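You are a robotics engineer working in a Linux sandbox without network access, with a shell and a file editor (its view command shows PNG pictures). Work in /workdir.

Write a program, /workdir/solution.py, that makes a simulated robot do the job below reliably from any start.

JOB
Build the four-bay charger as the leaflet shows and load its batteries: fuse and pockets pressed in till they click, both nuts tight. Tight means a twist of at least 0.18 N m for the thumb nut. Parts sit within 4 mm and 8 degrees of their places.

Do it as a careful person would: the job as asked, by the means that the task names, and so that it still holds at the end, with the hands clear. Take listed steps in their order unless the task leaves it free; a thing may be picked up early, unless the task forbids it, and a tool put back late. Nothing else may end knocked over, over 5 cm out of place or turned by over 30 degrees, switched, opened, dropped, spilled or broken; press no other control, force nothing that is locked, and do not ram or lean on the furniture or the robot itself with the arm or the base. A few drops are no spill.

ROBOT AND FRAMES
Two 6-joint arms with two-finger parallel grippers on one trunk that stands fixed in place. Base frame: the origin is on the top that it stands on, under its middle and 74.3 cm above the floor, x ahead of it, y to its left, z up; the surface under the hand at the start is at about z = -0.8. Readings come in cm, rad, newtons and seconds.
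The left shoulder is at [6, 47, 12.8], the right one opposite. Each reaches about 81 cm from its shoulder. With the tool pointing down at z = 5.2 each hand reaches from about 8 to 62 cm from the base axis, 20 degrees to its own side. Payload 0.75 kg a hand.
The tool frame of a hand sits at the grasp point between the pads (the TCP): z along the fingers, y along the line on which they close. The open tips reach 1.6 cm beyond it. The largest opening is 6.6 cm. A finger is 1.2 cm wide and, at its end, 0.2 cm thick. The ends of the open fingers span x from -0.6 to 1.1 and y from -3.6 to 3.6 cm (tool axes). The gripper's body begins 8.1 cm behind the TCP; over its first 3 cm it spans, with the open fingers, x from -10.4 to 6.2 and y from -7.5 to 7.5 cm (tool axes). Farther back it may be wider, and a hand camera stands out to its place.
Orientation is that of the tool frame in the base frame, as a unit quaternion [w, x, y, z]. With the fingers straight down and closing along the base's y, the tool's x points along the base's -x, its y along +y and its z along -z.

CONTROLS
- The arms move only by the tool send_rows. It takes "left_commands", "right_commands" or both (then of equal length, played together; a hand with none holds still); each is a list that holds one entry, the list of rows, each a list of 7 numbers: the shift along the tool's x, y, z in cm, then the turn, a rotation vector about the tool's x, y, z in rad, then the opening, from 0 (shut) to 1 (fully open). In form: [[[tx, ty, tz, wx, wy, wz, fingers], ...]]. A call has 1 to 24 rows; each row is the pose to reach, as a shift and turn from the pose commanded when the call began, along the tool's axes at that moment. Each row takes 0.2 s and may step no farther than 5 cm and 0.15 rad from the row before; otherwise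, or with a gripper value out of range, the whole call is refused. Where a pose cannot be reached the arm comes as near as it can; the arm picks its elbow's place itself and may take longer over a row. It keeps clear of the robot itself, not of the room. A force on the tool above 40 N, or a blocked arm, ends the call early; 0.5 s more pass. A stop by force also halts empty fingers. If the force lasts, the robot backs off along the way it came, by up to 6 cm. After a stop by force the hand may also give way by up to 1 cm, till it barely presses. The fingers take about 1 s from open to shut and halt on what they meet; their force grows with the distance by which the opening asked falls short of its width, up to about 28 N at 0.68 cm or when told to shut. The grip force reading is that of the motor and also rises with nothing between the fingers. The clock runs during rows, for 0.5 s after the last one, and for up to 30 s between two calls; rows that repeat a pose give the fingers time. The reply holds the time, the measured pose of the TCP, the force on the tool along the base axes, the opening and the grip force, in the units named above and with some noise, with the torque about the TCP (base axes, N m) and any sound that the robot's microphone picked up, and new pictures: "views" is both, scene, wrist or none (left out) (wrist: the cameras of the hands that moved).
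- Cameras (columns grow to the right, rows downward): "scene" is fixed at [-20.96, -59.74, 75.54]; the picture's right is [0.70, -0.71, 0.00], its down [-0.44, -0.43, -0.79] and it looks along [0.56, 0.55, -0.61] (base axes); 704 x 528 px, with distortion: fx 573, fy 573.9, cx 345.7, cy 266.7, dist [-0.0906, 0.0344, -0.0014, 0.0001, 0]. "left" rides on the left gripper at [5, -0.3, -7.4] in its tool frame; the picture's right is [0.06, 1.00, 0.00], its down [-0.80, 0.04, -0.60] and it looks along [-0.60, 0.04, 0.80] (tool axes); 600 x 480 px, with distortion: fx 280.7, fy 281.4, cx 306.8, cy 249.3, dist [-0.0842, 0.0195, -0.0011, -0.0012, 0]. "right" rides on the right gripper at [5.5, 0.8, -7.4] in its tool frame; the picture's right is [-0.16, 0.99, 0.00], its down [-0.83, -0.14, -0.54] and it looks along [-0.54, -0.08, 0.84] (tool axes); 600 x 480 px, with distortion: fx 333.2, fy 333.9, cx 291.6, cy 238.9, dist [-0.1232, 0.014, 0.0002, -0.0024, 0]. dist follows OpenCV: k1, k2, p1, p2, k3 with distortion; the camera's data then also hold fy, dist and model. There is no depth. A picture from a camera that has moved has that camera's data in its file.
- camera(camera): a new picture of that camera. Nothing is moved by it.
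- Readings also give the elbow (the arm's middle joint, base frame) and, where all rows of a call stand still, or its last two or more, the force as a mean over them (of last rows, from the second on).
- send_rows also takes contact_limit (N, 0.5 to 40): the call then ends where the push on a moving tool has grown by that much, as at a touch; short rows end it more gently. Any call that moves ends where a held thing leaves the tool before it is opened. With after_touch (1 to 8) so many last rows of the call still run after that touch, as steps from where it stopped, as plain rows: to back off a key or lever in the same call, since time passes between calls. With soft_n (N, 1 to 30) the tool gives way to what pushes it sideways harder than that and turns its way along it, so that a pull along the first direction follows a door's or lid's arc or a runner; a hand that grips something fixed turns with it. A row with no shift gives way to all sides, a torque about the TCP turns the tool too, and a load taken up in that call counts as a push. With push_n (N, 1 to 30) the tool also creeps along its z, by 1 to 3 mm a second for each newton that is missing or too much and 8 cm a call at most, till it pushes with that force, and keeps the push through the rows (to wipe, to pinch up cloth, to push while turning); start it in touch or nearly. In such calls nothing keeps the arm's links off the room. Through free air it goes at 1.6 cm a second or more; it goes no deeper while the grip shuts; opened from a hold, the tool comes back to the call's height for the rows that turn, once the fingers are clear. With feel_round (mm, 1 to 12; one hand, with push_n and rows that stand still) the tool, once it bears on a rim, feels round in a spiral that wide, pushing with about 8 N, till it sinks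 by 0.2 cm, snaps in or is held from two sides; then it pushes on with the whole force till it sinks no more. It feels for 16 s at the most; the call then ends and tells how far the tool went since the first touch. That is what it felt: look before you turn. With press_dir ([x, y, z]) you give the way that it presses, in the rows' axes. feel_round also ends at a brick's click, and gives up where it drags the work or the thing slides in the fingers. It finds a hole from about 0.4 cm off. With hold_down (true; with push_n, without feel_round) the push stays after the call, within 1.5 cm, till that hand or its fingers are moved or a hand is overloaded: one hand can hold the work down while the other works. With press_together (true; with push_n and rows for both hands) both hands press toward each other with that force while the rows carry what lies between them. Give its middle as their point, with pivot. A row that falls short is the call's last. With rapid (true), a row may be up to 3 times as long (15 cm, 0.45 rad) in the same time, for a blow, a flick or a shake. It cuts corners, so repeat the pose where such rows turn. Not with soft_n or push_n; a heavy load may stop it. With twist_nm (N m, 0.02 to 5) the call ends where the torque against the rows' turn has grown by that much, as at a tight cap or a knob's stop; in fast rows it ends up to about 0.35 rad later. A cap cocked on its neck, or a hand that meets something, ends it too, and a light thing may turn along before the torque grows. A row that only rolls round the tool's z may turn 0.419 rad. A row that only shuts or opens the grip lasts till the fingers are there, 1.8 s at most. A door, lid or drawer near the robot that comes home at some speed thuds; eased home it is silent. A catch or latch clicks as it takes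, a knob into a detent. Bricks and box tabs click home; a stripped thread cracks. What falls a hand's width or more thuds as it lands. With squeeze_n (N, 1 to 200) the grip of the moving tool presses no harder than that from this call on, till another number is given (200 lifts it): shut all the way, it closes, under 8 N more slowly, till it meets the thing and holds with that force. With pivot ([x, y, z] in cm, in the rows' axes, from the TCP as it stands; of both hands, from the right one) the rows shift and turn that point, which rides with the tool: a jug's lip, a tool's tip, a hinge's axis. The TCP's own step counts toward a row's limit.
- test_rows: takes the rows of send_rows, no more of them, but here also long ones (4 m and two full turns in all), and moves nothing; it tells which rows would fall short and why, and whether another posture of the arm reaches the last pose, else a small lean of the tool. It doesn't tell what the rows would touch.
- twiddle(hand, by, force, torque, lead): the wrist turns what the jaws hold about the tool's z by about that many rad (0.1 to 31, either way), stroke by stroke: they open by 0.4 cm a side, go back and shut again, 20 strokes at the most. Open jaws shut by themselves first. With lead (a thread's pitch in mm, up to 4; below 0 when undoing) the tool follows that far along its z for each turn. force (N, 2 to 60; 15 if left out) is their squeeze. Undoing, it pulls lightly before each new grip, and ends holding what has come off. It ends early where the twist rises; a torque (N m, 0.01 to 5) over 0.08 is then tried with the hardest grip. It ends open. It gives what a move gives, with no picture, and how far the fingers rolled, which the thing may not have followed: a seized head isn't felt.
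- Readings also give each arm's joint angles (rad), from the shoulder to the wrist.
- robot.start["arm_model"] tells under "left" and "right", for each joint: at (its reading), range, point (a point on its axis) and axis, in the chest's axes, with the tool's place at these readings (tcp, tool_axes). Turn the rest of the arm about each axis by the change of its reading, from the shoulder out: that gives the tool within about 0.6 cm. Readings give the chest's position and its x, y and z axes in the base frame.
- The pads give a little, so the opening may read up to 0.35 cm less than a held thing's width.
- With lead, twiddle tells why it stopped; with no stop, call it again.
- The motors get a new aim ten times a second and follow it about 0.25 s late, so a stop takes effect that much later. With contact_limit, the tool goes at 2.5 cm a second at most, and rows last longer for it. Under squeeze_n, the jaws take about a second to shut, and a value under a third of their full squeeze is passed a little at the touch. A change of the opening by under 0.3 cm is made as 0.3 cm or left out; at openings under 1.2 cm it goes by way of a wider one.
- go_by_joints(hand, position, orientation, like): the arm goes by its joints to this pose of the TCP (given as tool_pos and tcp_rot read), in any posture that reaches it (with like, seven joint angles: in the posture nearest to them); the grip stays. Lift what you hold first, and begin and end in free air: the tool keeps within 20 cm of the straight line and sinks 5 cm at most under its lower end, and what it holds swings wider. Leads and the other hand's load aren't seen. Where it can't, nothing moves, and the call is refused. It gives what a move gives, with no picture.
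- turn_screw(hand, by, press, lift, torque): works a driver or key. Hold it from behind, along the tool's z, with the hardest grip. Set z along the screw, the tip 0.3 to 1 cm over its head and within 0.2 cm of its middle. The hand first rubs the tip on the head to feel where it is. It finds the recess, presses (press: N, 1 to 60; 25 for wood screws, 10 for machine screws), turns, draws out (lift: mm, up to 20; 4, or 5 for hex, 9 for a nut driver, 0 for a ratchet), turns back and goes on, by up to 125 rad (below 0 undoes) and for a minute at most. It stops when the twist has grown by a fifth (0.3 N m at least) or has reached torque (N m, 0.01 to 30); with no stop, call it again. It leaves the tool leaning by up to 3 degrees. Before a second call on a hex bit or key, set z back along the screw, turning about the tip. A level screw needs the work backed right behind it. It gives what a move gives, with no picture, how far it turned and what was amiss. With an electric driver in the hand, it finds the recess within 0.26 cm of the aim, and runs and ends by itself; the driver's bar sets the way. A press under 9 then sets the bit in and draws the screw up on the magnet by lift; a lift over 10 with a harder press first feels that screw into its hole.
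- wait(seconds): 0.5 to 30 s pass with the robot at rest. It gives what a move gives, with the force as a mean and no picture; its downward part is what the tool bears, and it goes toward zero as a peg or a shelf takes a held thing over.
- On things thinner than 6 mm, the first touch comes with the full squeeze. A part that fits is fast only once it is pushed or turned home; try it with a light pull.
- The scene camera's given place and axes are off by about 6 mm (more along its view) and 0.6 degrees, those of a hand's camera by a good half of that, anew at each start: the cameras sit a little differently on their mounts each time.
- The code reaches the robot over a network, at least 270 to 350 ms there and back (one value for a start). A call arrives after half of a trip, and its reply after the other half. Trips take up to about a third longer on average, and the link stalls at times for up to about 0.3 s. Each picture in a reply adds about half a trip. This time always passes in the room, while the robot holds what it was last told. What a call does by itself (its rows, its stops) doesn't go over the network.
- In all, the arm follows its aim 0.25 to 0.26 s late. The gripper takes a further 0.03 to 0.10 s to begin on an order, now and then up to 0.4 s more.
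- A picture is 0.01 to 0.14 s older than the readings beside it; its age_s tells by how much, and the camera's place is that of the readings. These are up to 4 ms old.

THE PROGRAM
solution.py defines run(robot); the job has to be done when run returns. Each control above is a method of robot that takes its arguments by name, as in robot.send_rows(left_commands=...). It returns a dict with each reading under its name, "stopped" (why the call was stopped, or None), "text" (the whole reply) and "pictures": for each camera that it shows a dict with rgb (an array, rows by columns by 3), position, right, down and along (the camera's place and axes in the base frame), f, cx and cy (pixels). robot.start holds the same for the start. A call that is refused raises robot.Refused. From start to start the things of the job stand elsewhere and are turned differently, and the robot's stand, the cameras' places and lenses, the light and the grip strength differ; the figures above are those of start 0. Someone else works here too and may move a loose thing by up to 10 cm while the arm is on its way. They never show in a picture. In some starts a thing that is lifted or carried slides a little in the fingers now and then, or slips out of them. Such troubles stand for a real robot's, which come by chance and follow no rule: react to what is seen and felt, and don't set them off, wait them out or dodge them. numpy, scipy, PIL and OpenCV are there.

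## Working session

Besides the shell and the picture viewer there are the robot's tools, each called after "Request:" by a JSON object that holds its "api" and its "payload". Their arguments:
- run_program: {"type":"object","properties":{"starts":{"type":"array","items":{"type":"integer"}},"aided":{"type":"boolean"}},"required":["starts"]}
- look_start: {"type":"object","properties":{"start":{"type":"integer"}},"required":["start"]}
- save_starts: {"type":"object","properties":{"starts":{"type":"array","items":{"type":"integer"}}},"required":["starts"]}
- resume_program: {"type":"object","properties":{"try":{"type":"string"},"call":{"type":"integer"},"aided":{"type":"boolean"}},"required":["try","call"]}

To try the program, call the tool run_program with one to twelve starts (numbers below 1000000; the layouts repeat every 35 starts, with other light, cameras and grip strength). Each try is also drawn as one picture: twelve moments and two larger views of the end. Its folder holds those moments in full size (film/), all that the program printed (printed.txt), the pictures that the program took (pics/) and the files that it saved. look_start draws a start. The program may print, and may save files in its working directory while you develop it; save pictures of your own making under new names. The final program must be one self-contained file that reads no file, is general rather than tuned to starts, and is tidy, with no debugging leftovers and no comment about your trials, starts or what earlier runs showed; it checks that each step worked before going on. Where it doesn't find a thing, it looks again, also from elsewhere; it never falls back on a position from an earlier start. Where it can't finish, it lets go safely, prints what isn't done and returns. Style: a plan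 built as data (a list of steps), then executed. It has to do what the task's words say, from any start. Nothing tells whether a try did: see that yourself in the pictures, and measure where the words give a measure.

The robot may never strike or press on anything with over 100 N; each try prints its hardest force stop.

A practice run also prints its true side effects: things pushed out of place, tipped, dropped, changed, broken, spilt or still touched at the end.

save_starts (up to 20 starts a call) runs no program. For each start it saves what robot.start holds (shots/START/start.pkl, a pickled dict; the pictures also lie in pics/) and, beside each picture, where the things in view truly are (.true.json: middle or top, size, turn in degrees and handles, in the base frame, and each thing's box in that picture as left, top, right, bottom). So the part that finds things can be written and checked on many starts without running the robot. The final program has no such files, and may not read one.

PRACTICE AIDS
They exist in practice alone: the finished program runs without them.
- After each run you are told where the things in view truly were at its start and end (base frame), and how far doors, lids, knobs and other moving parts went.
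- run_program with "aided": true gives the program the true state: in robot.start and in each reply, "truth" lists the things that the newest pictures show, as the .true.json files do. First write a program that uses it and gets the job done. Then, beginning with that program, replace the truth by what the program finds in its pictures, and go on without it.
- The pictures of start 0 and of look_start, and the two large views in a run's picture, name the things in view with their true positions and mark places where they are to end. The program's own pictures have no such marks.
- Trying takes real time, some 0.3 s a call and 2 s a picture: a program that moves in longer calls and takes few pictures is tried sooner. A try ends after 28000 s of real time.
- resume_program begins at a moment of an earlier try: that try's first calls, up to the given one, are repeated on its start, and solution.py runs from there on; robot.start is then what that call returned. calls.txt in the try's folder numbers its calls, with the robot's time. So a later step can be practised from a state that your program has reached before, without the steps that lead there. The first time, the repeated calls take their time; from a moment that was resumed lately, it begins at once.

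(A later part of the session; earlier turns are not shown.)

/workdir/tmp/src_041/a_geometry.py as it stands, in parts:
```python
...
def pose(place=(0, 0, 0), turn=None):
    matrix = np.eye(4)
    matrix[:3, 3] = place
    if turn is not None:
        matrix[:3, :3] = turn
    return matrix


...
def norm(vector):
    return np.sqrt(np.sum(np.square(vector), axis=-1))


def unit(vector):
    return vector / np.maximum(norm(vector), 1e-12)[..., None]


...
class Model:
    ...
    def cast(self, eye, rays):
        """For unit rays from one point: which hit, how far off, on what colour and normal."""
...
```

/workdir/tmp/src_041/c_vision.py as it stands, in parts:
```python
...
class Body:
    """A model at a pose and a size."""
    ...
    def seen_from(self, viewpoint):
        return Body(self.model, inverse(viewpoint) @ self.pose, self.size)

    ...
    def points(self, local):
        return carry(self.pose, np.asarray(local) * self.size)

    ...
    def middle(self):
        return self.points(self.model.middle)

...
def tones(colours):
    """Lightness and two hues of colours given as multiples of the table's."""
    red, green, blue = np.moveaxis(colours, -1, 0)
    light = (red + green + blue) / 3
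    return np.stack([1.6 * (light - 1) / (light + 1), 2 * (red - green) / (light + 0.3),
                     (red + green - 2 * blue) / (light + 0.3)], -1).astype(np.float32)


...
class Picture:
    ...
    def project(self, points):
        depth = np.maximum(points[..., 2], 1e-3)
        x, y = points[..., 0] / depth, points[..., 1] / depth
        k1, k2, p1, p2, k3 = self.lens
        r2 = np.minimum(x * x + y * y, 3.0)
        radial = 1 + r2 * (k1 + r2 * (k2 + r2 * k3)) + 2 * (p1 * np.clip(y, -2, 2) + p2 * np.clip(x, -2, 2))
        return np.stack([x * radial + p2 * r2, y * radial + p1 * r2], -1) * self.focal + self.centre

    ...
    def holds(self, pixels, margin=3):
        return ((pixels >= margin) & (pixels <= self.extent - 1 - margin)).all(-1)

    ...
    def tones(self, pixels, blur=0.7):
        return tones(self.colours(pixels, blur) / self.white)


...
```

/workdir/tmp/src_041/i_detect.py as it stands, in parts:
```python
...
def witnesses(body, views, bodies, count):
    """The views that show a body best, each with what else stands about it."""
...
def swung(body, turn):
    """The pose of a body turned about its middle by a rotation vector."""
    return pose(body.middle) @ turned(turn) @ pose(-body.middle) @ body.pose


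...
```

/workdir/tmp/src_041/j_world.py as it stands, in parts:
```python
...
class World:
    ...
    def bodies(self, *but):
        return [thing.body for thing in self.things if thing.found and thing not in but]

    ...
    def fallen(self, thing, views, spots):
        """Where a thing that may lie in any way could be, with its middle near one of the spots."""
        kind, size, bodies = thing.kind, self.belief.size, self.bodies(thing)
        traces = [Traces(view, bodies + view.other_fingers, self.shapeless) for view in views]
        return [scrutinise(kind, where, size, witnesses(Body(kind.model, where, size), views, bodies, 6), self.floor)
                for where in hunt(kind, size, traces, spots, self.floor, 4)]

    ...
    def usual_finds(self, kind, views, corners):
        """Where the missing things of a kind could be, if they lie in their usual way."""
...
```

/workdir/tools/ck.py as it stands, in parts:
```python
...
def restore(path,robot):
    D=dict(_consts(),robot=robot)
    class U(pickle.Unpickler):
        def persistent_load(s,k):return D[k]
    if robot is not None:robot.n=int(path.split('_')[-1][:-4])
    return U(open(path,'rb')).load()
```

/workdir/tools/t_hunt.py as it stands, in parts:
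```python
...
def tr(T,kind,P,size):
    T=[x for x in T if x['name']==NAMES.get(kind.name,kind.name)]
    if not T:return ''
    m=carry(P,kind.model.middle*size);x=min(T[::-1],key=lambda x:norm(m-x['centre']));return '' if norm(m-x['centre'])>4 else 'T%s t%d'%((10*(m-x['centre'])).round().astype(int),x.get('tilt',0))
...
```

```bash
cd /workdir && cat src/b_models.py | sed -n 1,160p; cat src/i_hunt.py
```

```text
TABLE, METAL, BLACK, SLATE, GREY = (165, 165, 165), (190, 190, 182), (52, 54, 52), (79, 86, 92), (88, 90, 96)
GREEN, IVORY, ORANGE, BLUE, STEEL = (55, 95, 55), (185, 180, 155), (218, 126, 50), (68, 96, 147), (222, 218, 210)
TEAL, YELLOW, WHITE, LABEL, DULL = (60, 150, 145), (188, 168, 75), (205, 200, 196), (175, 175, 165), (140, 138, 135)

PLATE, RACK_FLOOR, COVER_TOP, POCKET_FOOT, POCKET_FLOOR = 0.9, 0.6, 5.3, 0.95, 1.26
CARD_SEATS = [(-6.0 + 3.2 * k, -3.5) for k in range(4)]
FUSE_SEAT, SUPPLY_SEAT, FAN_SEAT, CAPACITOR_SEAT = (6.8, -3.5), (-2.8, 3.7), (4.0, 3.7), (6.9, 4.0)
STUDS = [(-8.8, 0.0), (8.8, 0.0)]
POSTS = list(itertools.product((-9.6, 9.6), (-6.6, 6.6)))
BAYS = list(itertools.product((-4.1, 4.1), (4.7, -4.7)))
SLOTS = (-1.5, -0.5, 0.5, 1.5)
NUT_SCALLOPS, NUT_RIMS = 16, (0.31, 1.6)


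def chassis_solids():
    solids = [box(0, 0, 21, 15, (0.5, PLATE), METAL), box(0, 0, 18, 12, (0, 0.5), METAL, False)]
    for seat in CARD_SEATS:
        solids += frame(*seat, 0.85, 4.74, 0.2, (PLATE, PLATE + 0.97), BLACK)
    solids += frame(*FUSE_SEAT, 0.42, 2.26, 0.35, (PLATE, PLATE + 1.17), BLACK)
    solids.append(box(*FUSE_SEAT, 0.5, 2.3, (PLATE, PLATE + 0.02), BLACK, False))
    solids += frame(*SUPPLY_SEAT, 8.56, 4.16, 0.2, (PLATE, PLATE + 0.76), BLACK)
    solids += frame(*FAN_SEAT, 1.35, 4.15, 0.2, (PLATE, PLATE + 0.96), BLACK)
    solids += ring(*CAPACITOR_SEAT, 2.18, 2.69, (PLATE, PLATE + 0.89), BLACK)
    solids += [rod(*stud, 1.0, (PLATE, 5.9), METAL) for stud in STUDS]
    return solids + [box(*post, 1.0, 1.0, (PLATE, PLATE + 0.68), METAL) for post in POSTS]


def chassis_bulk():
    """Boxes as (x, y, length, width, bottom, top)."""
    return ([(0, 0, 21, 15, 0, PLATE), (*FUSE_SEAT, 1.15, 3.0, 0, 2.1), (*SUPPLY_SEAT, 9.0, 4.6, 0, 1.7),
             (*FAN_SEAT, 1.8, 4.6, 0, 1.9), (*CAPACITOR_SEAT, 2.6, 2.6, 0, 1.8)]
            + [(*seat, 1.25, 5.15, 0, 1.9) for seat in CARD_SEATS] + [(*post, 1, 1, 0, 2.1) for post in POSTS]
            + [(*stud, 0.9, 0.9, 0, 5.9) for stud in STUDS])


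def cover_solids():
    top = (COVER_TOP - 0.03, COVER_TOP)
    solids = frame(0, 0, 20.4, 14.4, 0.3, (0, COVER_TOP), SLATE)
    solids += [block((-10.5, 10.5), ys, top, SLATE) for ys in ((-7.5, -5.63), (-3.77, 3.77), (5.63, 7.5))]
    solids += [block(xs, (-7.5, 7.5), top, SLATE) for xs in ((-10.5, -7.15), (-1.05, 1.05), (7.15, 10.5))]
    solids += [rod(*stud, 0.84, (COVER_TOP - 0.02, COVER_TOP + 0.005), BLACK) for stud in STUDS]
    return solids + [loft([(7.82, 1.23, COVER_TOP), (7.82, 1.23, 7.54), (7.5, 0.9, 7.7)], BLACK),
                     box(0, 0, 20.4, 14.4, (0, 0.01), SLATE, False)]


def card_solids():
    return [box(0, 0, 0.7, 4.6, (0, 1.15), IVORY), box(0, 0, 0.16, 4.6, (1.15, 4.0), GREEN),
            box(0, 0, 0.8, 2.2, (2.07, 3.8), BLACK)]


def supply_solids():
    holes = [box(0.7 * i, 0.8 * j - 1.2, 0.34, 0.34, (3.3, 3.405), GREY) for i in range(-5, 6) for j in range(4)]
    return [box(0, 0, 8.4, 4.0, (0, 3.4), STEEL), box(0, 0, 4.0, 4.002, (1.1, 2.6), YELLOW)] + holes


def fan_solids():
    return [box(0, 0, 1.2, 4.0, (0, 4.0), BLACK)]


def capacitor_solids():
    return [rod(0, 0, 2.0, (0, 3.44), BLUE), rod(0, 0, 1.55, (3.0, 3.5), WHITE)]


def fuse_solids():
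    return [box(0, 0, 0.26, 2.1, (0, 1.18), METAL), box(0, 0, 0.84, 2.9, (1.18, 3.38), ORANGE)]


def nut_solids(bore):
    return [rod(0, 0, 2.33, NUT_RIMS, WHITE), rod(0, 0, 1.48, (0, NUT_RIMS[0]), WHITE),
            rod(0, 0, 0.63, (-0.005, 1.605), bore)]


def pocket_solids():
    return ([loft([(5.62, 1.34, 0), (6.02, 1.74, 0.2), (6.02, 1.74, 0.82)], BLACK),
             box(0, 0, 6.74, 2.27, (0.82, POCKET_FLOOR), BLACK, False)]
            + frame(0, 0, 6.12, 1.65, 0.31, (0.82, 3.43), BLACK))


def pack_solids():
    return [loft([(5.9, 1.46, 0), (5.9, 1.46, 7.2), (5.5, 1.06, 7.43)], BLACK, 0.44),
            loft([(5.902, 1.462, 6.42), (5.902, 1.462, 7.17)], TEAL, 0.44),
            block((-2.06, 2.06), (-0.731, 0), (1.8, 6.2), LABEL)]


def rack_solids(length, width, pitch, slot, wall, height, slots=4):
    return [box(0, 0, length, width, (0, RACK_FLOOR), GREY)] + [
        piece for k in range(slots)
        for piece in frame(pitch * (k - (slots - 1) / 2), 0, *slot, wall, (RACK_FLOOR, height), GREY)]


def pack_rack_solids(filled):
    return rack_solids(17.43, 7.69, 4.6, (1.72, 6.16), 0.35, 2.2) + [
        solid.moved(pose((4.6 * slot, 0, RACK_FLOOR), rot(QUARTER * Z))) for slot in filled for solid in pack_solids()[:2]]


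class Kind:
    """A sort of thing: its looks, the boxes that bound it, and the turns that leave it the same."""

    def __init__(self, name, solids, bulk=None, twins=2, mass=0.02, look=None):
        self.name, self.model, self.mass = name, Model(solids), mass
        self.look = Model(look) if look else self.model    # as it is to be expected from afar
        extent = self.model.high - self.model.low
        x, y, length, width, bottom, top = np.array(bulk or [(0, 0, *extent[:2], 0, extent[2])], float).T
        self.middles = np.stack([x, y, (bottom + top) / 2], 1)
        self.halves = np.stack([length, width, top - bottom], 1) / 2
        self.round = twins > 4
        self.twins = [turned(Z * 2 * math.pi * k / twins) for k in range(twins)]
        steps = [np.linspace(-1, 1, int(min(side / 0.8, 7)) + 2) for side in extent]
        grid = np.array(list(itertools.product(*steps)))
        self.shell = self.model.middle + grid[np.abs(grid).max(1) == 1] * extent / 2


CHASSIS = Kind("chassis", chassis_solids(), chassis_bulk(), twins=1)
COVER = Kind("cover", cover_solids(), [(0, 0, 21, 15, 0, COVER_TOP), (0, 0, 7.8, 1.2, 0, 7.7)], mass=0.2)
STUD = Kind("stud", [cone(0, 0, [(0.59, -0.3), (0.59, 1.05), (0.47, 1.3)], WHITE)], [(0, 0, 0.5, 0.5, 0, 1.3)], 12)
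CARD = Kind("card", card_solids(), [(0, 0, 0.7, 4.6, 0, 1.2), (0, 0, 0.4, 4.6, 0, 4), (0, 0, 0.8, 2.2, 0, 3.8)])
SUPPLY = Kind("power supply", supply_solids(), mass=0.1)
FAN = Kind("fan", fan_solids())
CAPACITOR = Kind("capacitor", capacitor_solids(), twins=12)
FUSE = Kind("fuse", fuse_solids(), [(0, 0, 0.4, 2.2, 0, 1.2), (0, 0, 0.9, 2.9, 1.2, 3.4)])
NUT = Kind("nut", nut_solids(DULL), twins=12, look=nut_solids(BLACK))
POCKET = Kind("pocket", pocket_solids())
PACK = Kind("pack", pack_solids(), twins=1, mass=0.08)
CARD_RACK = Kind("card rack", rack_solids(13.6, 6.32, 3.6, (0.7, 4.6), 0.45, 1.6),
                 [(0, 0, 13.6, 6.32, 0, RACK_FLOOR)] + [(3.6 * slot, 0, 1.76, 5.66, 0, 1.6) for slot in SLOTS])
PACK_RACK = Kind("pack rack", pack_rack_solids(()), look=pack_rack_solids(SLOTS))
HOLDER = Kind("fuse holder", rack_solids(2.4, 3.9, 0, (0.5, 2.3), 0.4, 1.6, slots=1))

FULL_OPENING = 6.6
FINGER_TIP = 1.65
FINGER_OUTLINE = [(-0.21, 0, FINGER_TIP), (0.78, 0, FINGER_TIP), (-0.21, 0.16, FINGER_TIP), (0.78, 0.16, FINGER_TIP),
                  (3.0, 0.6, -5), (-2.6, 0.67, -5), (2.2, 3.1, -5), (-2.6, 3.1, -5), (-2.6, 0.8, -8), (-2.6, 3, -8)]
FINGERS = {side: Model([Solid(np.array(FINGER_OUTLINE) * (1, side, 1), BLACK, False)]) for side in (-1, 1)}


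def finger_balls():
    """Balls (x, y, z, radius) that fill the finger on the tool's +y side when the grip is shut."""
    balls = []
    for back in (0.1, 0.5, 1.0, 1.7, 2.6, 3.7, 5.1, 6.7, 8.4):
        radius = min(0.08 + 0.175 * back, 1.25)
        first, last = max(-0.21 - 0.36 * back, -2.4), min(0.78 + 0.29 * back, 2.9)
        balls += [(x, 0.1 * back + radius, FINGER_TIP - back, radius)
                  for x in np.linspace(first + 0.7 * radius, last - 0.7 * radius, 3)]
    return np.array(balls)


FINGER_BALLS = finger_balls()
PALM_BALLS = np.array([(0, y, -8.7, 2.2) for y in (-5.7, -2.9, 0, 2.9, 5.7)]
                      + [(-1.5, 0, -11.2, 3.3), (-5.5, 0, -11.5, 2.6), (-8.2, -1, -11.9, 2.8), (-8.2, 1, -11.9, 2.8),
                         (3.3, 0, -9.0, 1.8)])
# The robot's own feet as boxes (x, y, length, width, bottom, top): about a shoulder, and about the trunk.
ARM_FOOT = [(-5.0, 0, 30.6, 20.6, -1, 1.0), (0, 0, 14, 14, 0, 9), (0, 0, 10, 10, 0, 15), (-12, 0, 14, 11, 0, 6)]
TRUNK = [(0, 0, 10, 7, -1, 4), (0, 0, 7, 10, -1, 4), (-1, 0, 8, 7, 0, 13), (-8, 0, 14, 6, 0, 30), (-20, 0, 26, 14, 0, 90)]


# --------------------------------------------------------------------------
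# Finding a thing that has fallen and may lie in any way
# --------------------------------------------------------------------------

class Sketches:
    """A few points on the outline and on the faces of a kind of thing, for each side from which it may be seen."""

    def __init__(self, kind, size, picture, sides=200, points=28):
        heights = np.linspace(-1, 1, 2 * sides + 1)[1::2]
        self.sides = spins(2, 2.39996 * np.arange(sides)) @ X * np.sqrt(1 - heights ** 2)[:, None] + heights[:, None] * Z
        found = []
        for axes in frames_along(-self.sides, np.zeros(sides)):
            body = Body(kind.model, pose(25 * Z, axes.T) @ pose(-kind.model.middle * size), size)
            outline, surface = Outline(picture, body, [], 60), Surface(picture, body, [])
            edge, face = (np.linspace(0, len(part.point) - 1, points).astype(int) for part in (outline, surface))
            found.append(((np.vstack([outline.point[edge], surface.point[face]]) - 25 * Z) @ axes.T,
                          outline.course[edge] @ axes.T, surface.wanted[face], surface.area))
        self.points, self.courses, self.tones, self.areas = (np.array(column, np.float32) for column in zip(*found))
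        self.areas /= self.areas.mean()


class Traces:
    """A view at a third of its size: its tones and edges, and how far the known things account for them."""

    def __init__(self, view, bodies, shapeless):
        picture = self.picture = view.picture
        self.pose, pixels = view.pose, np.stack(np.meshgrid(*(np.arange(1.0, side, 3) for side in picture.extent)), -1)
        rays, shape = picture.rays(pixels).reshape(-1, 3), pixels.shape[:2]
        far, colours, _, _ = cast(view.fingers + [body.seen_from(self.pose) for body in bodies], rays, picture.up)
        passed = carry(self.pose, rays * np.minimum(np.arange(8, 70, 2)[:, None], far)[..., None])
        vague = ((shapeless.gaps(dots(passed)) < 1) & (passed[..., 2] > -1)).any(0).reshape(shape)
        self.far, self.tones = ndimage.minimum_filter(far.reshape(shape), 2), picture.tones(pixels, 1.0)
        self.explained = np.maximum(likeness(tones(colours / TABLE).reshape(*shape, 3), self.tones, 0.3), 0.8 * vague)
        across, down = (contrast(picture.colours(pixels - way), picture.colours(pixels + way)) for way in 2 * np.eye(2))
        edges = ((across + 1j * down) ** 2).sum(2) / (norm(across) ** 2 + norm(down) ** 2 + 0.1 ** 2)
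        edges[vague | (ndimage.morphological_gradient(colours[:, 1].reshape(shape), 3) > 15)] *= 0.3
        self.unrest = np.abs(edges)
        self.edges = {blur: (1 + blur) * ndimage.gaussian_filter(edges, blur) for blur in (0.5, 1.0, 2.0)}

    def cells(self, seen, margin):
        """Where points in the camera's frame fall, and whether they are in view."""
        pixels = self.picture.project(seen)
        cells = tuple(np.moveaxis(np.clip(pixels, 0, self.picture.extent - 3) // 3, -1, 0)[::-1].astype(int))
        return cells, self.picture.holds(pixels) & (norm(seen) < np.minimum(self.far[cells] - margin, 2 * seen[..., 2]))

    def remoteness(self, spot):
        seen = carry(inverse(self.pose), spot)
        return norm(seen) if self.cells(seen, 0)[1] else np.inf

    def odds(self, wanted, cells):
        """How much better the wanted tones than the known things account for the picture."""
        return np.log((likeness(wanted, self.tones[cells], 0.3) + 0.2) / (self.explained[cells] + 0.3))

    def hints(self, points, palette):
        """How much it looks as if something of one of those tones were at the points."""
        odds = np.max([self.odds(tone, np.s_[:]) for tone in palette], 0)
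        cells, shown = self.cells(carry(inverse(self.pose), points), 0.2)
        return shown * np.tanh(2 * ndimage.gaussian_filter(odds + 1.5 * self.unrest, 2.5))[cells]

    def support(self, sketches, middles, turns, blur):
        """How well the view agrees with each of many poses, given as middles and rotation matrices."""
        middles, turns = carry(inverse(self.pose), middles), np.swapaxes(turns, 1, 2) @ self.pose[:3, :3]
        side = np.argmin((turns @ middles[..., None])[..., 0] @ sketches.sides.T, 1)
        rims, faces = np.split(middles[:, None] + sketches.points[side] @ turns, 2, axis=1)
        courses = sketches.courses[side] @ turns
        along = unit((courses - rims * courses[..., 2:] / rims[..., 2:])[..., :2]) @ (1, 1j)
        (rim, rim_shown), (face, face_shown) = self.cells(rims, 0.4), self.cells(faces, 0.1)
        return (np.mean(rim_shown * -(self.edges[blur][rim] * along.conj() ** 2).real, 1)
                + np.mean(face_shown * self.odds(sketches.tones[side], face), 1) * sketches.areas[side])


def hunt(kind, size, traces, spots, floor, count):
    """The likeliest poses of a thing: a swarm of poses closes in on each of the most promising spots."""
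    sketches, radius, random = Sketches(kind, size, traces[0].picture), kind.model.radius * size, np.random.default_rng(0)
    palette = tones(np.unique(kind.model.colours, axis=0) / TABLE)
    hints, found = sum(trace.hints(spots, palette) for trace in traces), []
    for spot in distinct(spots, hints, np.eye(3) / max(0.8 * radius, 2), 3 * count):
        near = sorted(traces, key=lambda trace: trace.remoteness(spot))[:7]
        middles = spot + 0.3 * radius * random.normal(size=(2500, 3))
        turns = Rotation.random(len(middles), random).as_matrix()
        for blur, scatter in ((2.0, 0.2), (2.0, 0.15), (2.0, 0.1), (1.0, 0.07), (1.0, 0.05), (0.5, 0.03), (0.5, 0)):
            lowest = middles[:, 2] + (turns[:, 2] @ (kind.model.corners - kind.model.middle).T).min(1) * size
            scores = np.mean([trace.support(sketches, middles, turns, blur) for trace in near], 0)
            scores -= 0.5 * np.maximum(floor - 0.2 - lowest, 0)
            parents = np.argsort(-scores)[np.append(np.arange(20), random.integers(20, size=400))]
            steps = scatter * random.normal(size=(len(parents), 6)) * (np.arange(len(parents)) >= 20)[:, None]
            middles = middles[parents] + 0.6 * radius * steps[:, :3]
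            turns = turns[parents] @ Rotation.from_rotvec(steps[:, 3:]).as_matrix()
            turns[-60:] = turns[-60:] @ Rotation.create_group("O").as_matrix()[random.integers(24, size=60)]
        found.append((scores.max(), pose(middles[0], turns[0]) @ pose(-kind.model.middle * size)))
    return [where for _, where in sorted(found, key=lambda entry: -entry[0])[:count]]


def levelled(kind, body, floor):
    """The nearest pose in which a thing lies flat; on the floor, if it is near it."""
    ups = np.array([(turned(turn) @ twin)[2, :3] for turn in FACES_DOWN for twin in kind.twins]) @ body.pose[:3, :3].T
    up = ups[ups[:, 2].argmax()]
    where = swung(body, unit(np.cross(up, Z)) * angle(up, Z))
    gap = carry(where, kind.model.corners * body.size)[:, 2].min() - floor
    return shifted(where, -gap * Z * (gap < 0.6))


def scrutinise(kind, where, size, witnessed, floor):
    """The best fit of a thing near a pose, either way round; lying flat is taken as the likelier."""
    first = examine(kind, where, size, witnessed, False)
    body, finds = Body(kind.model, first.pose, size), [first]
    for axis in (0 * X, X, Y, Z)[:2 if len(kind.twins) > 1 else 4] if first.score > DOUBTFUL / 3 else ():
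        free = examine(kind, swung(body, math.pi * body.pose[:3, :3] @ axis), size, witnessed, False)
        flat = examine(kind, levelled(kind, Body(kind.model, free.pose, size), floor), size, witnessed)
        finds += [free, Find(kind, flat.pose, 1.1 * flat.score)]
    return max(finds, key=lambda find: find.score)
```

```bash
cd /workdir && cat src/i_detect.py; cat tools/shots.py; cat tools/calls.py
```

```text
# --------------------------------------------------------------------------
# Finding things in a set of views
# --------------------------------------------------------------------------

BENCH = np.array([[-6.0, -60.0], [72.0, 74.0]])    # corners of the area that the arms can work in
SURE, DOUBTFUL = 0.47, 0.35                        # scores above which a find is beyond doubt, and worth a try


def table_colour(view):
    """The commonest colour where the view shows the bench."""
    rays = view.window.rays[view.window.room > 0]
    eye, down = view.pose[:3, 3], rays @ view.pose[:3, :3].T
    spots = eye[:2] + down[:, :2] * eye[2] / np.maximum(-down[:, 2:], 1e-3)
    inside = ((spots > (8, -55)) & (spots < (55, 55))).all(1)
    colours = view.picture.colours(view.picture.project(rays[inside] if inside.sum() > 200 else rays))
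    light = colours.mean(1)
    return np.median(colours[light >= 0.6 * np.percentile(light, 85)], axis=0) + 1


def grain(sharp, soft):
    """Tones in which fine contrast takes the place of lightness."""
    return np.concatenate([np.minimum(3 * np.abs(sharp - soft)[..., :1], 0.4), sharp[..., 1:]], -1)


def top_view(views, corners, height, cell, grainy=False):
    """The views laid over each other on a level plane: what lies at that height comes out sharp."""
    xs, ys = (np.arange(low, high, cell, dtype=np.float32) for low, high in np.transpose(corners))
    points = np.stack([*np.meshgrid(xs, ys), np.full((len(ys), len(xs)), height, np.float32)], -1)
    total, weights = np.zeros(points.shape, np.float32), np.full(points.shape[:2], 1e-4, np.float32)
    for view in views:
        seen = carry(inverse(view.pose).astype(np.float32), points)
        far = norm(seen)
        steep = (view.pose[2, 3] - height) / far
        near = (steep > 0.55) & (seen[..., 2] > 0.55 * far)
        weight = np.minimum(view.window.margins(seen[near]) / 20, 1) ** 2 * (25 * steep[near] / far[near]) ** 2
        pixels = view.picture.project(seen[near])
        found = view.picture.tones(pixels, 0.7 if grainy else 4 * cell)
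        total[near] += weight[:, None] * (grain(found, view.picture.tones(pixels, 2.0)) if grainy else found)
        weights[near] += weight
    shown = (ndimage.find_objects((weights > 1e-3).astype(int)) or [np.s_[:1, :1]])[0]
    return points[shown], cv2.GaussianBlur(total[shown] / weights[shown][..., None], (0, 0), 0.7)


class Rest:
    """One way in which a kind of thing can lie on a level floor, with its look from above."""

    def __init__(self, kind, turn=(0, 0, 0), floor=0.0, focus=None, cell=0.25, grainy=False):
        self.kind, self.cell, self.grainy = kind, cell, grainy
        corners = kind.model.corners @ rot(turn).T
        low, high = corners.min(0), corners.max(0)
        self.pose = pose([*-(low + high)[:2] / 2, floor - low[2]], rot(turn))
        self.half = (high - low)[:2] / 2
        self.focus = floor + (high[2] - low[2] if focus is None else focus)
        upright = abs(self.pose[2, 2]) > 0.9
        period = 2 * math.pi / (len(kind.twins) if upright else 1)
        count = 1 if upright and kind.round else int(period * max(norm(self.half) / cell / 2.5, 4))
        self.yaws = np.arange(count) * period / count

    def pattern(self):
        """What `top_view` shows of the thing (three layers), and where that counts (the fourth)."""
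        reach = int((norm(self.half) + 1) / self.cell)
        steps = (np.arange(4 * reach + 2) / 2 - reach - 0.25) * self.cell
        points = np.stack([*np.meshgrid(steps, steps), np.full((len(steps),) * 2, self.focus)], -1)
        layers = []
        for bearing in np.arange(8) * math.pi / 4:
            eye = rot(Z * bearing) @ (35, 0, 60)
            colours = cast([Body(self.kind.look, shifted(self.pose, -eye))], unit(points - eye).reshape(-1, 3))[1]
            found = tones(colours / TABLE).reshape(points.shape)
            layers.append(grain(found, cv2.GaussianBlur(found, (0, 0), 1.3)) if self.grainy else found)
        counts = (np.abs(points[..., :2]) < self.half + 0.8).all(-1)
        blurred = cv2.GaussianBlur(np.mean(layers, 0), (0, 0), 1.6)
        return cv2.resize(np.dstack([blurred, counts]), None, fx=0.5, fy=0.5, interpolation=cv2.INTER_AREA)

    def candidates(self, views, corners, floor, size, count):
        """The poses at which the views look most like the thing, with their likeness."""
        points, picture = top_view(views, corners, floor + self.focus * size, self.cell * size, self.grainy)
        light, power = picture[..., 0].copy(), (picture ** 2).sum(2)
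        side, scores = len(self.pattern), []
        layers = [k for k in range(3) if np.ptp(self.pattern[..., k]) > 0.1]
        for yaw in self.yaws:
            spun = cv2.warpAffine(self.pattern, cv2.getRotationMatrix2D((side // 2,) * 2, -yaw / DEG, 1), (side, side))
            wanted, weight = spun[..., :3], spun[..., 3] / spun[..., 3].sum()
            wanted[..., 0] -= (wanted[..., 0] * weight).sum()
            common = sum(cv2.filter2D(picture[..., k], -1, wanted[..., k] * weight) for k in layers)
            found = cv2.filter2D(power, -1, weight) - cv2.filter2D(light, -1, weight) ** 2
            own = ((wanted ** 2).sum(2) * weight).sum()
            scores.append(common / np.sqrt(own * (np.abs(found) + 0.1 * own)))
        best, yaws = np.max(scores, 0), self.yaws[np.argmax(scores, 0)]
        peaks = np.argwhere(best == ndimage.maximum_filter(best, 7))
        peaks = peaks[np.argsort(-best[tuple(peaks.T)])[:count]]
        local = pose(self.pose[:3, 3] * size, self.pose[:3, :3])
        return [(float(best[i, j]), pose([*points[i, j, :2], floor], rot(Z * yaws[i, j])) @ local) for i, j in peaks]


USUAL_RESTS = {
    CHASSIS: Rest(CHASSIS, focus=1.6, cell=0.5), COVER: Rest(COVER, focus=COVER_TOP, cell=0.6),
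    PACK_RACK: Rest(PACK_RACK, focus=4.0, cell=0.4), CARD_RACK: Rest(CARD_RACK, focus=RACK_FLOOR, cell=0.4),
    PACK: Rest(PACK, floor=RACK_FLOOR, focus=6.7), CARD: Rest(CARD, floor=RACK_FLOOR, focus=3.6),
    SUPPLY: Rest(SUPPLY, cell=0.3, grainy=True), POCKET: Rest(POCKET, QUARTER * X, focus=1.5), FAN: Rest(FAN, focus=3.0),
    CAPACITOR: Rest(CAPACITOR), FUSE: Rest(FUSE, QUARTER * Y), NUT: Rest(NUT, cell=0.2), HOLDER: Rest(HOLDER, focus=1.0),
}


def nearby(body, bodies):
    """Those of the bodies (all in a camera's frame) that overlap the first one in the picture."""
    def extent(one):
        return math.asin(min(one.radius / norm(one.middle), 1)) + 2 * (one.radius > norm(one.middle))
    return [other for other in bodies if angle(body.middle, other.middle) < extent(body) + extent(other)]


def knurled(picture, nut):
    """Whether the nearer rim shows the scallops of a thumb nut."""
    turns, height = np.arange(180) * 2 * math.pi / 180, NUT_RIMS[int(nut.middle @ nut.pose[:3, 2] < 0)]
    rims = np.array([[(r * math.cos(a), r * math.sin(a), height) for a in turns] for r in (1.08, 1.15, 1.22)])
    waves = np.abs(np.fft.rfft(picture.colours(picture.project(nut.points(rims))).mean((0, 2))))
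    return waves[NUT_SCALLOPS] > 2.2 * np.median(waves[NUT_SCALLOPS - 4:NUT_SCALLOPS + 5])


@dataclass(eq=False)
class Find:
    """A pose at which a kind of thing may lie, and how well (0 to 1) its edges and colours agree with the views."""
    kind: Kind
    pose: np.ndarray
    score: float = 0.0


def witnesses(body, views, bodies, count):
    """The views that show a body best, each with what else stands about it."""
    ranked = []
    for view in views:
        seen = body.seen_from(view.pose)
        if view.window.margins(seen.middle) > 0:
            others = view.fingers + nearby(seen, [other.seen_from(view.pose) for other in bodies + view.other_fingers])
            share = Surface(view.picture, seen, others).share
            if share > 0.3:
                ranked.append((share / norm(seen.middle), view, others))
    return [entry[1:] for entry in sorted(ranked, key=lambda entry: -entry[0])[:count]]


def examine(kind, where, size, witnessed, level=True):
    """Fits a thing, which may be known to rest on a level floor, to a few views; scores it by the better half."""
    upright, turn = adjoint(pose(kind.model.middle * size, where[:3, :3].T)), min(25 / kind.model.radius, 8)
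    doubt = upright @ (spread((0.3, 0.3, 0.06), (0.5, 0.5, turn)) if level else spread(0.3, turn)) @ upright.T
    slack, marks, smooth = np.pad(spread(0.07, 0.15), (0, 1)), [0.0], 0
    for view, others in witnessed:
        guess = Body(kind.look, where, size).seen_from(view.pose)
        result = fit(view.picture, guess, np.pad(doubt, (0, 1)) + slack, others, 200)
        if result.match > 0.35:
            information, gradient = result.told(guess, slack)
            doubt = np.linalg.inv(np.linalg.inv(doubt) + information[:6, :6])
            where = where @ nudge(doubt @ gradient[:6])
            doubt *= 2
    for view, others in witnessed:
        result = fit(view.picture, Body(kind.look, where, size).seen_from(view.pose), slack, others, 200)
        marks.append(result.match * math.sqrt(Surface(view.picture, result.body, others).match()))
        smooth += kind is NUT and abs(where[2, 2]) > 0.7 and not knurled(view.picture, result.body)
    score = float(np.mean(sorted(marks)[-max(len(marks) // 2, 2):]))
    return Find(kind, where, score / 3 if 2 * smooth > len(witnessed) else score)


def label_evidence(pack, witnessed):
    """Above 0 if a pack is lighter where its label should be than beside it, by more the better that face is seen."""
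    spots = [(x, PACK.model.low[1], z) for z in np.linspace(2.5, 5.9, 10) for x in (-2.45, -1.4, 1.4, 2.45)]
    evidence = 0.0
    for view, others in witnessed:
        seen = pack.seen_from(view.pose)
        points, facing = seen.points(spots), max(unit(seen.middle) @ seen.pose[:3, 1], 0)
        pixels = view.picture.project(points)
        shown = view.picture.holds(pixels) & (cast(others, unit(points))[0] > norm(points))
        steps = view.picture.tones(pixels)[:, 0].reshape(-1, 4) @ (-0.5, 0.5, 0.5, -0.5)
        evidence += facing ** 2 * shown.reshape(-1, 4).all(1) @ (steps - 0.04)
    return evidence


def swung(body, turn):
    """The pose of a body turned about its middle by a rotation vector."""
    return pose(body.middle) @ turned(turn) @ pose(-body.middle) @ body.pose


def bare_table(view):
    """Which pixels of a view, at a third of its size, belong to wide and even patches of the table's colour."""
    small = cv2.resize(smoothed(view.picture, 1.0), None, fx=1 / 3, fy=1 / 3, interpolation=cv2.INTER_AREA)
    found = tones(small / view.picture.white)
    slope = np.hypot(*(norm(change) for change in np.gradient(found, axis=(0, 1))))
    patches = ndimage.label((slope < 0.025) & (np.abs(found[..., 0] + 0.07) < 0.25) & (norm(found[..., 1:]) < 0.12))[0]
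    return (patches > 0) & (np.bincount(patches.ravel())[patches] > 0.02 * patches.size)


def carve(views, bodies, cells, floor, levels=30):
    """How high (cm) unknown things may stand on the cells: no higher than where the table is seen past them."""
    points = np.concatenate(np.broadcast_arrays(cells[..., None, :1], cells[..., None, 1:],
                                                floor + 0.5 + np.arange(levels)[:, None]), -1).astype(np.float32)
    looks, clears = np.zeros(points.shape[:-1]), np.zeros(points.shape[:-1])
    for view in views:
        bare, picture = bare_table(view), view.picture
        far = cast([body.seen_from(view.pose) for body in bodies], view.window.rays.reshape(-1, 3))[0]
        far = ndimage.minimum_filter(far.reshape(view.window.room.shape), 3)
        far = cv2.resize(far, bare.shape[::-1], interpolation=cv2.INTER_NEAREST)
        room = 3 * ndimage.distance_transform_edt(bare | (far < 500))
        seen = carry(inverse(view.pose).astype(np.float32), points)
        shown = view.window.margins(seen) > 12
        column, row = (picture.project(seen[shown]) / 3).astype(int).T
        distance = norm(seen[shown])
        passed = distance < np.where(bare, 1e3, far)[row, column] + 1
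        looks[shown] += passed
        clears[shown] += passed & (room[row, column] * distance > 0.5 * picture.focal[0])
    return np.cumprod(clears <= 0.2 * looks, -1).sum(-1)


"""python shots.py RUN x y z half call.. : crops about a base point from camera calls"""
from rp import *
run=sys.argv[1];p=np.array(sys.argv[2:5],float);h=float(sys.argv[5]);want=[int(a) for a in sys.argv[6:]];ims=[]
L,_,R=start(run,0)
for n,m,k,o in R.L:
    if isinstance(o,str):continue
    if m!='camera':
        if 'left_joint angles' in o:[a.read(o) for a in L.rig.arms]
        continue
    if n in want or len(want)==2 and want[0]<=n<=want[1]:
        a=L.rig.arms[k['camera']=='right'];im=rec.unpack(o)['pictures'][k['camera']]['rgb'];q=carry(inverse(a.camera.pose),p);c=a.lens.project(q);r=h*300/q[2]
        if q[2]>2 and 0<c[0]<600 and 0<c[1]<480:
            s=150/r;im=cv2.warpAffine(np.ascontiguousarray(im[...,::-1]),np.array([[s,0,150-s*c[0]],[0,s,150-s*c[1]]]),(300,300),flags=cv2.INTER_CUBIC);cv2.putText(im,str(n),(3,14),0,.5,(0,0,255));ims.append(im)
ims=ims[:8];ims+=[ims[0]*0]*(-len(ims)%4*(len(ims)>4));cv2.imwrite('/workdir/tmp/a.png',np.vstack([np.hstack(ims[i:i+4]) for i in range(0,len(ims),4)]))
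"""python calls.py RUN from to : readings of recorded calls"""
from x import *
import rec
def numbered(run):
    L=rec.load('/workdir/runs/%s/rec.pkl'%run);n=0
    for c,a,o in L[1:]:
        n+=not isinstance(o,str);yield n,c,a,o
if __name__=='__main__':
  for n,c,a,o in numbered(sys.argv[1]):
    if int(sys.argv[2])<=n<=int(sys.argv[3]):
        if isinstance(o,str):print(n,c,'REFUSED',o);continue
        s=a.get('hand') or a.get('camera') or ('left' if 'left_commands' in a else 'right');R=a.get(s+'_commands',[[]])[0]
        print(n,c,s,len(R),np.round(R[-1],2) if R else '',{k:v for k,v in a.items() if k in('push_n','feel_round','twist_nm')} or '',*[o.get(s+k,'') for k in('_tool_pos','_ft_force','_grip_width','_grasp_force')],extra(o)[:300] if c!='camera' else '')
```

```bash
cd /workdir/tools; ls ../runs/04[01]*/ck_hunt* ../runs/03[6-9]*/ck_hunt*; cat ck.py; cat t_hunt.py; cat t_lab.py | head -40; grep -n "def tones" -A12 ../src/c_vision.py
```

```text
../runs/036_start5/ck_hunt_202.pkl
../runs/036_start5/ck_hunt_259.pkl
../runs/036_start5/ck_hunt_273.pkl
../runs/036_start5/ck_hunt_289.pkl
../runs/036_start5/ck_hunt_306.pkl
../runs/036_start5/ck_hunt_364.pkl
../runs/036_start5/ck_hunt_378.pkl
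../runs/036_start5/ck_hunt_394.pkl
../runs/036_start5/ck_hunt_411.pkl
../runs/036_start5/ck_hunt_463.pkl
../runs/036_start5/ck_hunt_477.pkl
../runs/036_start5/ck_hunt_493.pkl
../runs/036_start5/ck_hunt_521.pkl
../runs/036_start5/ck_hunt_575.pkl
../runs/036_start6/ck_hunt_1014.pkl
../runs/036_start6/ck_hunt_1381.pkl
../runs/036_start6/ck_hunt_181.pkl
../runs/036_start6/ck_hunt_253.pkl
../runs/036_start6/ck_hunt_330.pkl
../runs/036_start6/ck_hunt_411.pkl
../runs/036_start6/ck_hunt_744.pkl
../runs/036_start6/ck_hunt_924.pkl
../runs/036_start6/ck_hunt_959.pkl
../runs/036_start6/ck_hunt_977.pkl
../runs/036_start6/ck_hunt_995.pkl
../runs/036_start7/ck_hunt_215.pkl
../runs/036_start7/ck_hunt_274.pkl
../runs/036_start7/ck_hunt_292.pkl
../runs/036_start7/ck_hunt_347.pkl
../runs/036_start7/ck_hunt_362.pkl
../runs/036_start7/ck_hunt_377.pkl
../runs/036_start7/ck_hunt_393.pkl
../runs/036_start7/ck_hunt_446.pkl
../runs/036_start7/ck_hunt_507.pkl
../runs/036_start7/ck_hunt_581.pkl
../runs/036_start7/ck_hunt_788.pkl
../runs/036_start7/ck_hunt_817.pkl
../runs/036_start8/ck_hunt_1004.pkl
../runs/036_start8/ck_hunt_259.pkl
../runs/036_start8/ck_hunt_316.pkl
../runs/036_start8/ck_hunt_382.pkl
../runs/036_start8/ck_hunt_445.pkl
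../runs/036_start8/ck_hunt_620.pkl
../runs/036_start8/ck_hunt_679.pkl
../runs/036_start8/ck_hunt_944.pkl
../runs/036_start8/ck_hunt_979.pkl
../runs/037_start12/ck_hunt_1004.pkl
../runs/037_start12/ck_hunt_586.pkl
../runs/037_start12/ck_hunt_602.pkl
../runs/037_start12/ck_hunt_949.pkl
../runs/037_start9/ck_hunt_768.pkl
../runs/037_start9/ck_hunt_792.pkl
../runs/037_start9/ck_hunt_836.pkl
../runs/039_start0/ck_hunt_1296.pkl
../runs/039_start0/ck_hunt_1369.pkl
../runs/039_start0/ck_hunt_1441.pkl
../runs/039_start0/ck_hunt_1485.pkl
../runs/039_start0/ck_hunt_958.pkl
../runs/039_start11/ck_hunt_424.pkl
../runs/039_start13/ck_hunt_588.pkl
../runs/039_start13/ck_hunt_647.pkl
../runs/039_start13/ck_hunt_663.pkl
../runs/039_start13/ck_hunt_679.pkl
../runs/040_start17/ck_hunt_241.pkl
../runs/040_start17/ck_hunt_260.pkl
../runs/040_start17/ck_hunt_277.pkl
../runs/040_start17/ck_hunt_296.pkl
../runs/041_start17/ck_hunt_720.pkl
../runs/041_start18/ck_hunt_1072.pkl
../runs/041_start18/ck_hunt_1221.pkl
../runs/041_start18/ck_hunt_1379.pkl
../runs/041_start36/ck_hunt_869.pkl
../runs/041_start37/ck_hunt_1087.pkl
../runs/041_start37/ck_hunt_1216.pkl
../runs/041_start39/ck_hunt_479.pkl
"""dev only: checkpoints of the program's state"""
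from dev import *
import dev,io
from rec import Rec
def _consts():
    G=vars(dev);D={k:v for k,v in G.items() if isinstance(v,Kind)}
    D.update({'step%d'%i:s for i,s in enumerate(G.get('PLAN',[]))});return D
def save(obj,robot,tag):
    ids={id(v):k for k,v in _consts().items()};ids[id(robot)]='robot'
    class P(pickle.Pickler):
        def persistent_id(s,o):return ids.get(id(o))
    with open(f'ck_{tag}_{robot.n}.pkl','wb') as f:P(f).dump(obj)
def restore(path,robot):
    D=dict(_consts(),robot=robot)
    class U(pickle.Unpickler):
        def persistent_load(s,k):return D[k]
    if robot is not None:robot.n=int(path.split('_')[-1][:-4])
    return U(open(path,'rb')).load()
from rp import *
NAMES={'chassis':'charger chassis','cover':'charger cover','card':'circuit card','fan':'cooling fan','nut':'thumb nut','pack':'training pack','pocket':'battery pocket'}
def tr(T,kind,P,size):
    T=[x for x in T if x['name']==NAMES.get(kind.name,kind.name)]
    if not T:return ''
    m=carry(P,kind.model.middle*size);x=min(T[::-1],key=lambda x:norm(m-x['centre']));return '' if norm(m-x['centre'])>4 else 'T%s t%d'%((10*(m-x['centre'])).round().astype(int),x.get('tilt',0))
def show(W,V,kind,P,n=4,size=260):
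    b=Body(kind.model,P,W.belief.size)
    return [overlay(v.picture,[b.seen_from(v.pose)],o,size=size) for v,o in witnesses(b,V,W.bodies(),n)]
def grid(rows,size=260,path='/workdir/tmp/a.png'):
    im=np.full((size*len(rows),size*max(map(len,rows)),3),255,np.uint8)
    for i,r in enumerate(rows):
        for j,x in enumerate(r):x=x[:size,:size];im[i*size:i*size+len(x),j*size:j*size+x.shape[1]]=x
    cv2.imwrite(path,im)
if __name__=='__main__':
  rows=[]
  for p in sorted(glob.glob('/workdir/tmp/hunt_*%s*.pkl'%(sys.argv[1] if sys.argv[1:] else ''))):
    L,V,corners,kind,T=restore(p,None);W=L.world;s=W.belief.size;t0=time.time()
    H=hunt(kind,s,[Traces(v,W.bodies(),W.shapeless) for v in V],W.perches(kind,corners),W.floor,4);print(p[13:],kind.name,'%.0fs'%(time.time()-t0))
    for sc,P in H:
        e=examine(kind,P,s,witnesses(Body(kind.model,P,s),V,W.bodies(),5),False)
        print('  %.2f'%sc,carry(P,kind.model.middle*s).round(1),P[2,:3],tr(T,kind,P,s),'| %.2f'%e.score,f(between(P,e.pose)),tr(T,kind,e.pose,s))
    rows.append(show(W,V,kind,H[0][1]))
  grid(rows)
from t_det import *
for n in map(int,sys.argv[1:]):
    W,V,T=calibrated(n);B=W.belief;s=''
    for kinds in ([COVER,CARD_RACK,PACK_RACK],[PACK]):W.search([USUAL_RESTS[k] for k in kinds],V,BENCH)
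    for t in W.present(PACK):
        x,d=nearest(T,PACK,t.pose,B.size);w=witnesses(t.body,V,W.bodies(t),16)
        s+=' | %s %.2f %.2f'%('%4d'%((math.atan2(t.pose[1,0],t.pose[0,0])/DEG-x['yaw']+90)%360-90) if d<1.5 else '   ?',*[label_evidence(Body(PACK.model,t.pose@turned(a*Z),B.size),w) for a in(0,math.pi)])
    print(n,s,flush=True)
30:def tones(colours):
31-    """Lightness and two hues of colours given as multiples of the table's."""
32-    red, green, blue = np.moveaxis(colours, -1, 0)
33-    light = (red + green + blue) / 3
34-    return np.stack([1.6 * (light - 1) / (light + 1), 2 * (red - green) / (light + 0.3),
35-                     (red + green - 2 * blue) / (light + 0.3)], -1).astype(np.float32)
36-
37-
38-def likeness(wanted, found, leeway):
39-    """How alike (0 to 1) tones are, if their lightness may differ by about `leeway`."""
40-    hue, miss = norm(wanted[..., 1:]), wanted - found
41-    return np.exp(-0.5 * ((miss[..., 0] / leeway) ** 2 + (norm(miss[..., 1:]) / (0.12 + 0.45 * hue)) ** 2))
42-
--
86:    def tones(self, pixels, blur=0.7):
87-        return tones(self.colours(pixels, blur) / self.white)
88-
89-
90-@functools.lru_cache(maxsize=12)
91-def smoothed(picture, blur):
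92-    return cv2.GaussianBlur(picture.raw.astype(np.float32), (0, 0), blur)
93-
94-
95-def cast(bodies, rays, up=Z):
96-    """Distance, colour, normal and body number of what unit rays from the origin meet first."""
97-    far, owner = np.full(len(rays), 1e3), np.full(len(rays), -1)
98-    colour, normal = np.tile(np.array(TABLE, float), (len(rays), 1)), np.zeros((len(rays), 3))
```

```bash
cd /workdir/tools; OMP_NUM_THREADS=1 python shots.py 041_start37 30 -44 4 6 1200 1216
```

```text
(no output)
```

View /workdir/tmp/a.png

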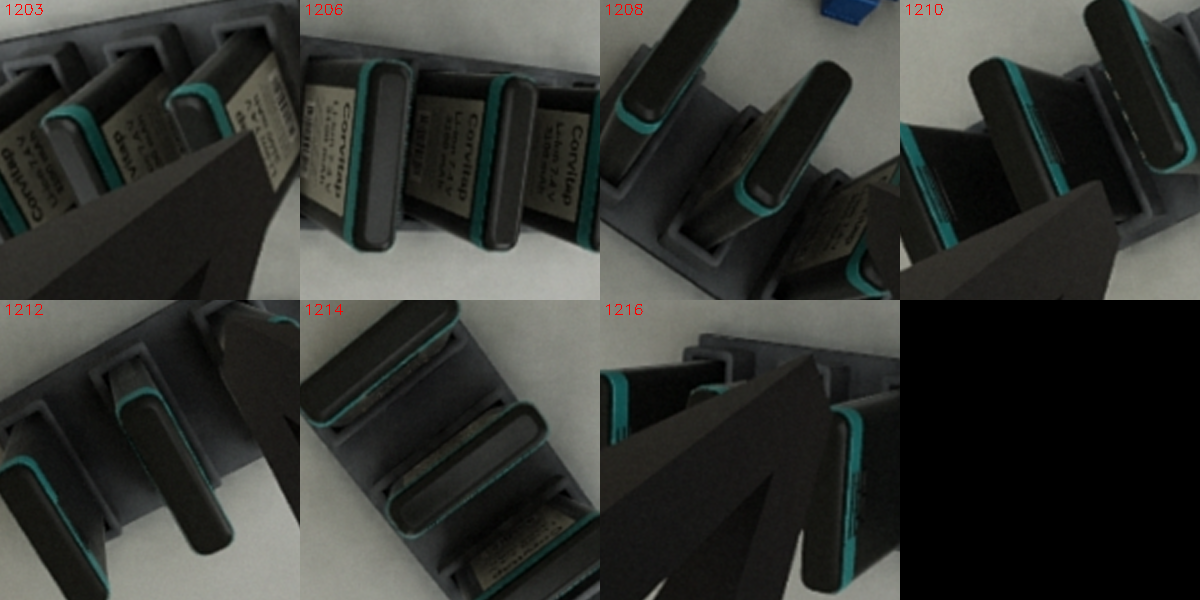

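```bash
cd /workdir/tools; cat > t_band.py <<'F'
from t_hunt import *
for p in sorted(glob.glob('/workdir/runs/0[34]*/ck_hunt_*.pkl')):
    try:W,t,V,spots,T=restore(p,None)
    except Exception as e:print(p,e);continue
    if t.kind is not PACK:continue
    s=W.belief.size;print(p)
    c=np.array([spots[:,:2].min(0),spots[:,:2].max(0)])
    F=W.usual_finds(PACK,V,c);n=len(F);F+=W.fallen(t,V,spots)
    for i,x in enumerate(F):
        if x.score<.3:continue
        b=Body(PACK.model,x.pose,s);w=witnesses(b,V,W.bodies(t),16)
        out=[]
        for P in (x.pose,swung(b,math.pi*x.pose[:3,0])):
            tot=[]
            for view,others in w:
                seen=Body(PACK.model,P,s).seen_from(view.pose)
                pts=seen.points([(xx,y,z) for xx in(-2,-1,0,1,2) for y in(-.75,.75) for z in (6.3,6.8,7.3,7.8)])
                px=view.picture.project(pts);shown=view.picture.holds(px)&(cast(others+[seen],unit(pts))[0]>norm(pts))
                tot+=list(view.picture.tones(px)[shown,1])
            out.append('%d/%d'%(np.sum(np.array(tot)<-.35),len(tot)))
        print('  ','usual' if i<n else 'hunt','%.2f'%x.score,b.middle.round(1),x.pose[2,:3].round(1),tr(T,PACK,x.pose,s),out)
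print(tones(np.array(TEAL)/TABLE))
F
OMP_NUM_THREADS=1 python t_band.py
```

```text
/workdir/runs/036_start6/ck_hunt_1381.pkl
   hunt 0.61 [16.9 -5.2  4.1] [-0.3  0.3  0.9] T[-8  1 -5] t25 ['38/172', '0/109']
   hunt 0.61 [16.9 -5.2  4.1] [-0.3  0.3  0.9] T[-8  1 -5] t25 ['39/172', '0/109']
   hunt 0.61 [16.9 -5.2  4.1] [-0.3  0.3  0.9] T[-8  1 -5] t25 ['38/172', '0/109']
   hunt 0.61 [16.9 -5.2  4.1] [-0.3  0.3  0.9] T[-8  1 -5] t25 ['39/172', '0/109']
/workdir/runs/037_start12/ck_hunt_1004.pkl
   hunt 0.71 [ 13.3 -17.2   0.6] [-0.  1. -0.] T[-2 -1  0] t90 ['50/122', '0/133']
   hunt 0.71 [ 13.3 -17.2   0.6] [-0.  1. -0.] T[-2 -1  0] t90 ['49/122', '0/133']
   hunt 0.73 [ 13.3 -17.2   0.6] [-0.  1.  0.] T[-2 -1  0] t90 ['50/126', '0/133']
   hunt 0.72 [ 13.3 -17.2   0.6] [-0.  1.  0.] T[-2 -1  0] t90 ['50/126', '0/133']
/workdir/runs/037_start12/ck_hunt_949.pkl
   hunt 0.65 [ 26.4 -26.3   2.7] [ 0. -1. -0.] T[-5 -3 -1] t90 ['56/131', '0/113']
   hunt 0.65 [ 26.4 -26.3   2.7] [ 0. -1. -0.] T[-5 -3 -1] t90 ['56/131', '0/113']
   hunt 0.65 [ 26.4 -26.3   2.7] [ 0. -1. -0.] T[-5 -3 -1] t90 ['56/131', '0/113']
   hunt 0.65 [ 26.4 -26.3   2.7] [ 0. -1. -0.] T[-5 -3 -1] t90 ['56/131', '0/112']
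/workdir/runs/039_start0/ck_hunt_1296.pkl
   hunt 0.65 [24.1 13.2  7.1] [-0.6  0.1  0.8] T[ 1  1 -3] t39 ['37/140', '0/51']
   hunt 0.65 [24.1 13.2  7.1] [-0.6  0.1  0.8] T[ 1  1 -3] t39 ['38/140', '0/51']
   hunt 0.65 [24.1 13.2  7.1] [-0.6  0.1  0.8] T[ 1  1 -3] t39 ['37/140', '0/51']
/workdir/runs/039_start0/ck_hunt_1369.pkl
   hunt 0.58 [24.1 13.4  7. ] [-0.5  0.1  0.8] T[ 0  2 -4] t34 ['34/140', '0/42']
   hunt 0.59 [24.1 13.4  7.1] [-0.5  0.1  0.8] T[ 0  2 -3] t34 ['36/140', '0/38']
   hunt 0.62 [24.2 13.4  7. ] [-0.5  0.2  0.8] T[ 1  2 -4] t34 ['32/140', '0/29']
   hunt 0.59 [24.1 13.4  7. ] [-0.5  0.1  0.8] T[ 0  2 -4] t34 ['34/140', '0/42']
/workdir/runs/039_start0/ck_hunt_1441.pkl
   hunt 0.61 [24.7 13.2  7. ] [-0.5  0.   0.9] T[ 1  0 -4] t31 ['29/128', '0/30']
   hunt 0.61 [24.7 13.2  7. ] [-0.5  0.   0.9] T[ 1  0 -4] t31 ['27/133', '0/33']
   hunt 0.61 [24.7 13.3  7. ] [-0.5  0.   0.9] T[ 1  1 -4] t31 ['25/133', '0/29']
/workdir/runs/039_start0/ck_hunt_1485.pkl
   hunt 0.59 [24.3 13.7  7.4] [-0.2 -0.   1. ] T[ 1  1 -2] t10 ['35/140', '0/8']
   hunt 0.59 [24.3 13.7  7.4] [-0.2 -0.   1. ] T[ 1  1 -2] t10 ['37/140', '0/8']
   hunt 0.59 [24.3 13.7  7.4] [-0.2 -0.   1. ] T[ 1  1 -2] t10 ['35/140', '0/9']
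/workdir/runs/041_start37/ck_hunt_1216.pkl
   usual 0.56 [ 29.7 -43.6   3.5] [-0. -0.  1.] T[-1 -2 -4] t0 ['35/168', '0/16']
   hunt 0.61 [ 29.7 -43.6   3.5] [-0. -0.  1.] T[-1 -2 -4] t0 ['36/168', '0/16']
   hunt 0.49 [ 30.9 -44.1   3.1] [ 0. -0. -1.] T[11 -7 -8] t0 ['1/42', '9/166']
   hunt 0.61 [ 29.7 -43.6   3.5] [-0. -0.  1.] T[-1 -2 -4] t0 ['36/168', '0/16']
   hunt 0.62 [ 29.5 -43.5   3.3] [ 0.  0. -1.] T[-3 -1 -6] t0 ['0/20', '25/168']
[-0.26 -1.07 -0.48]
```

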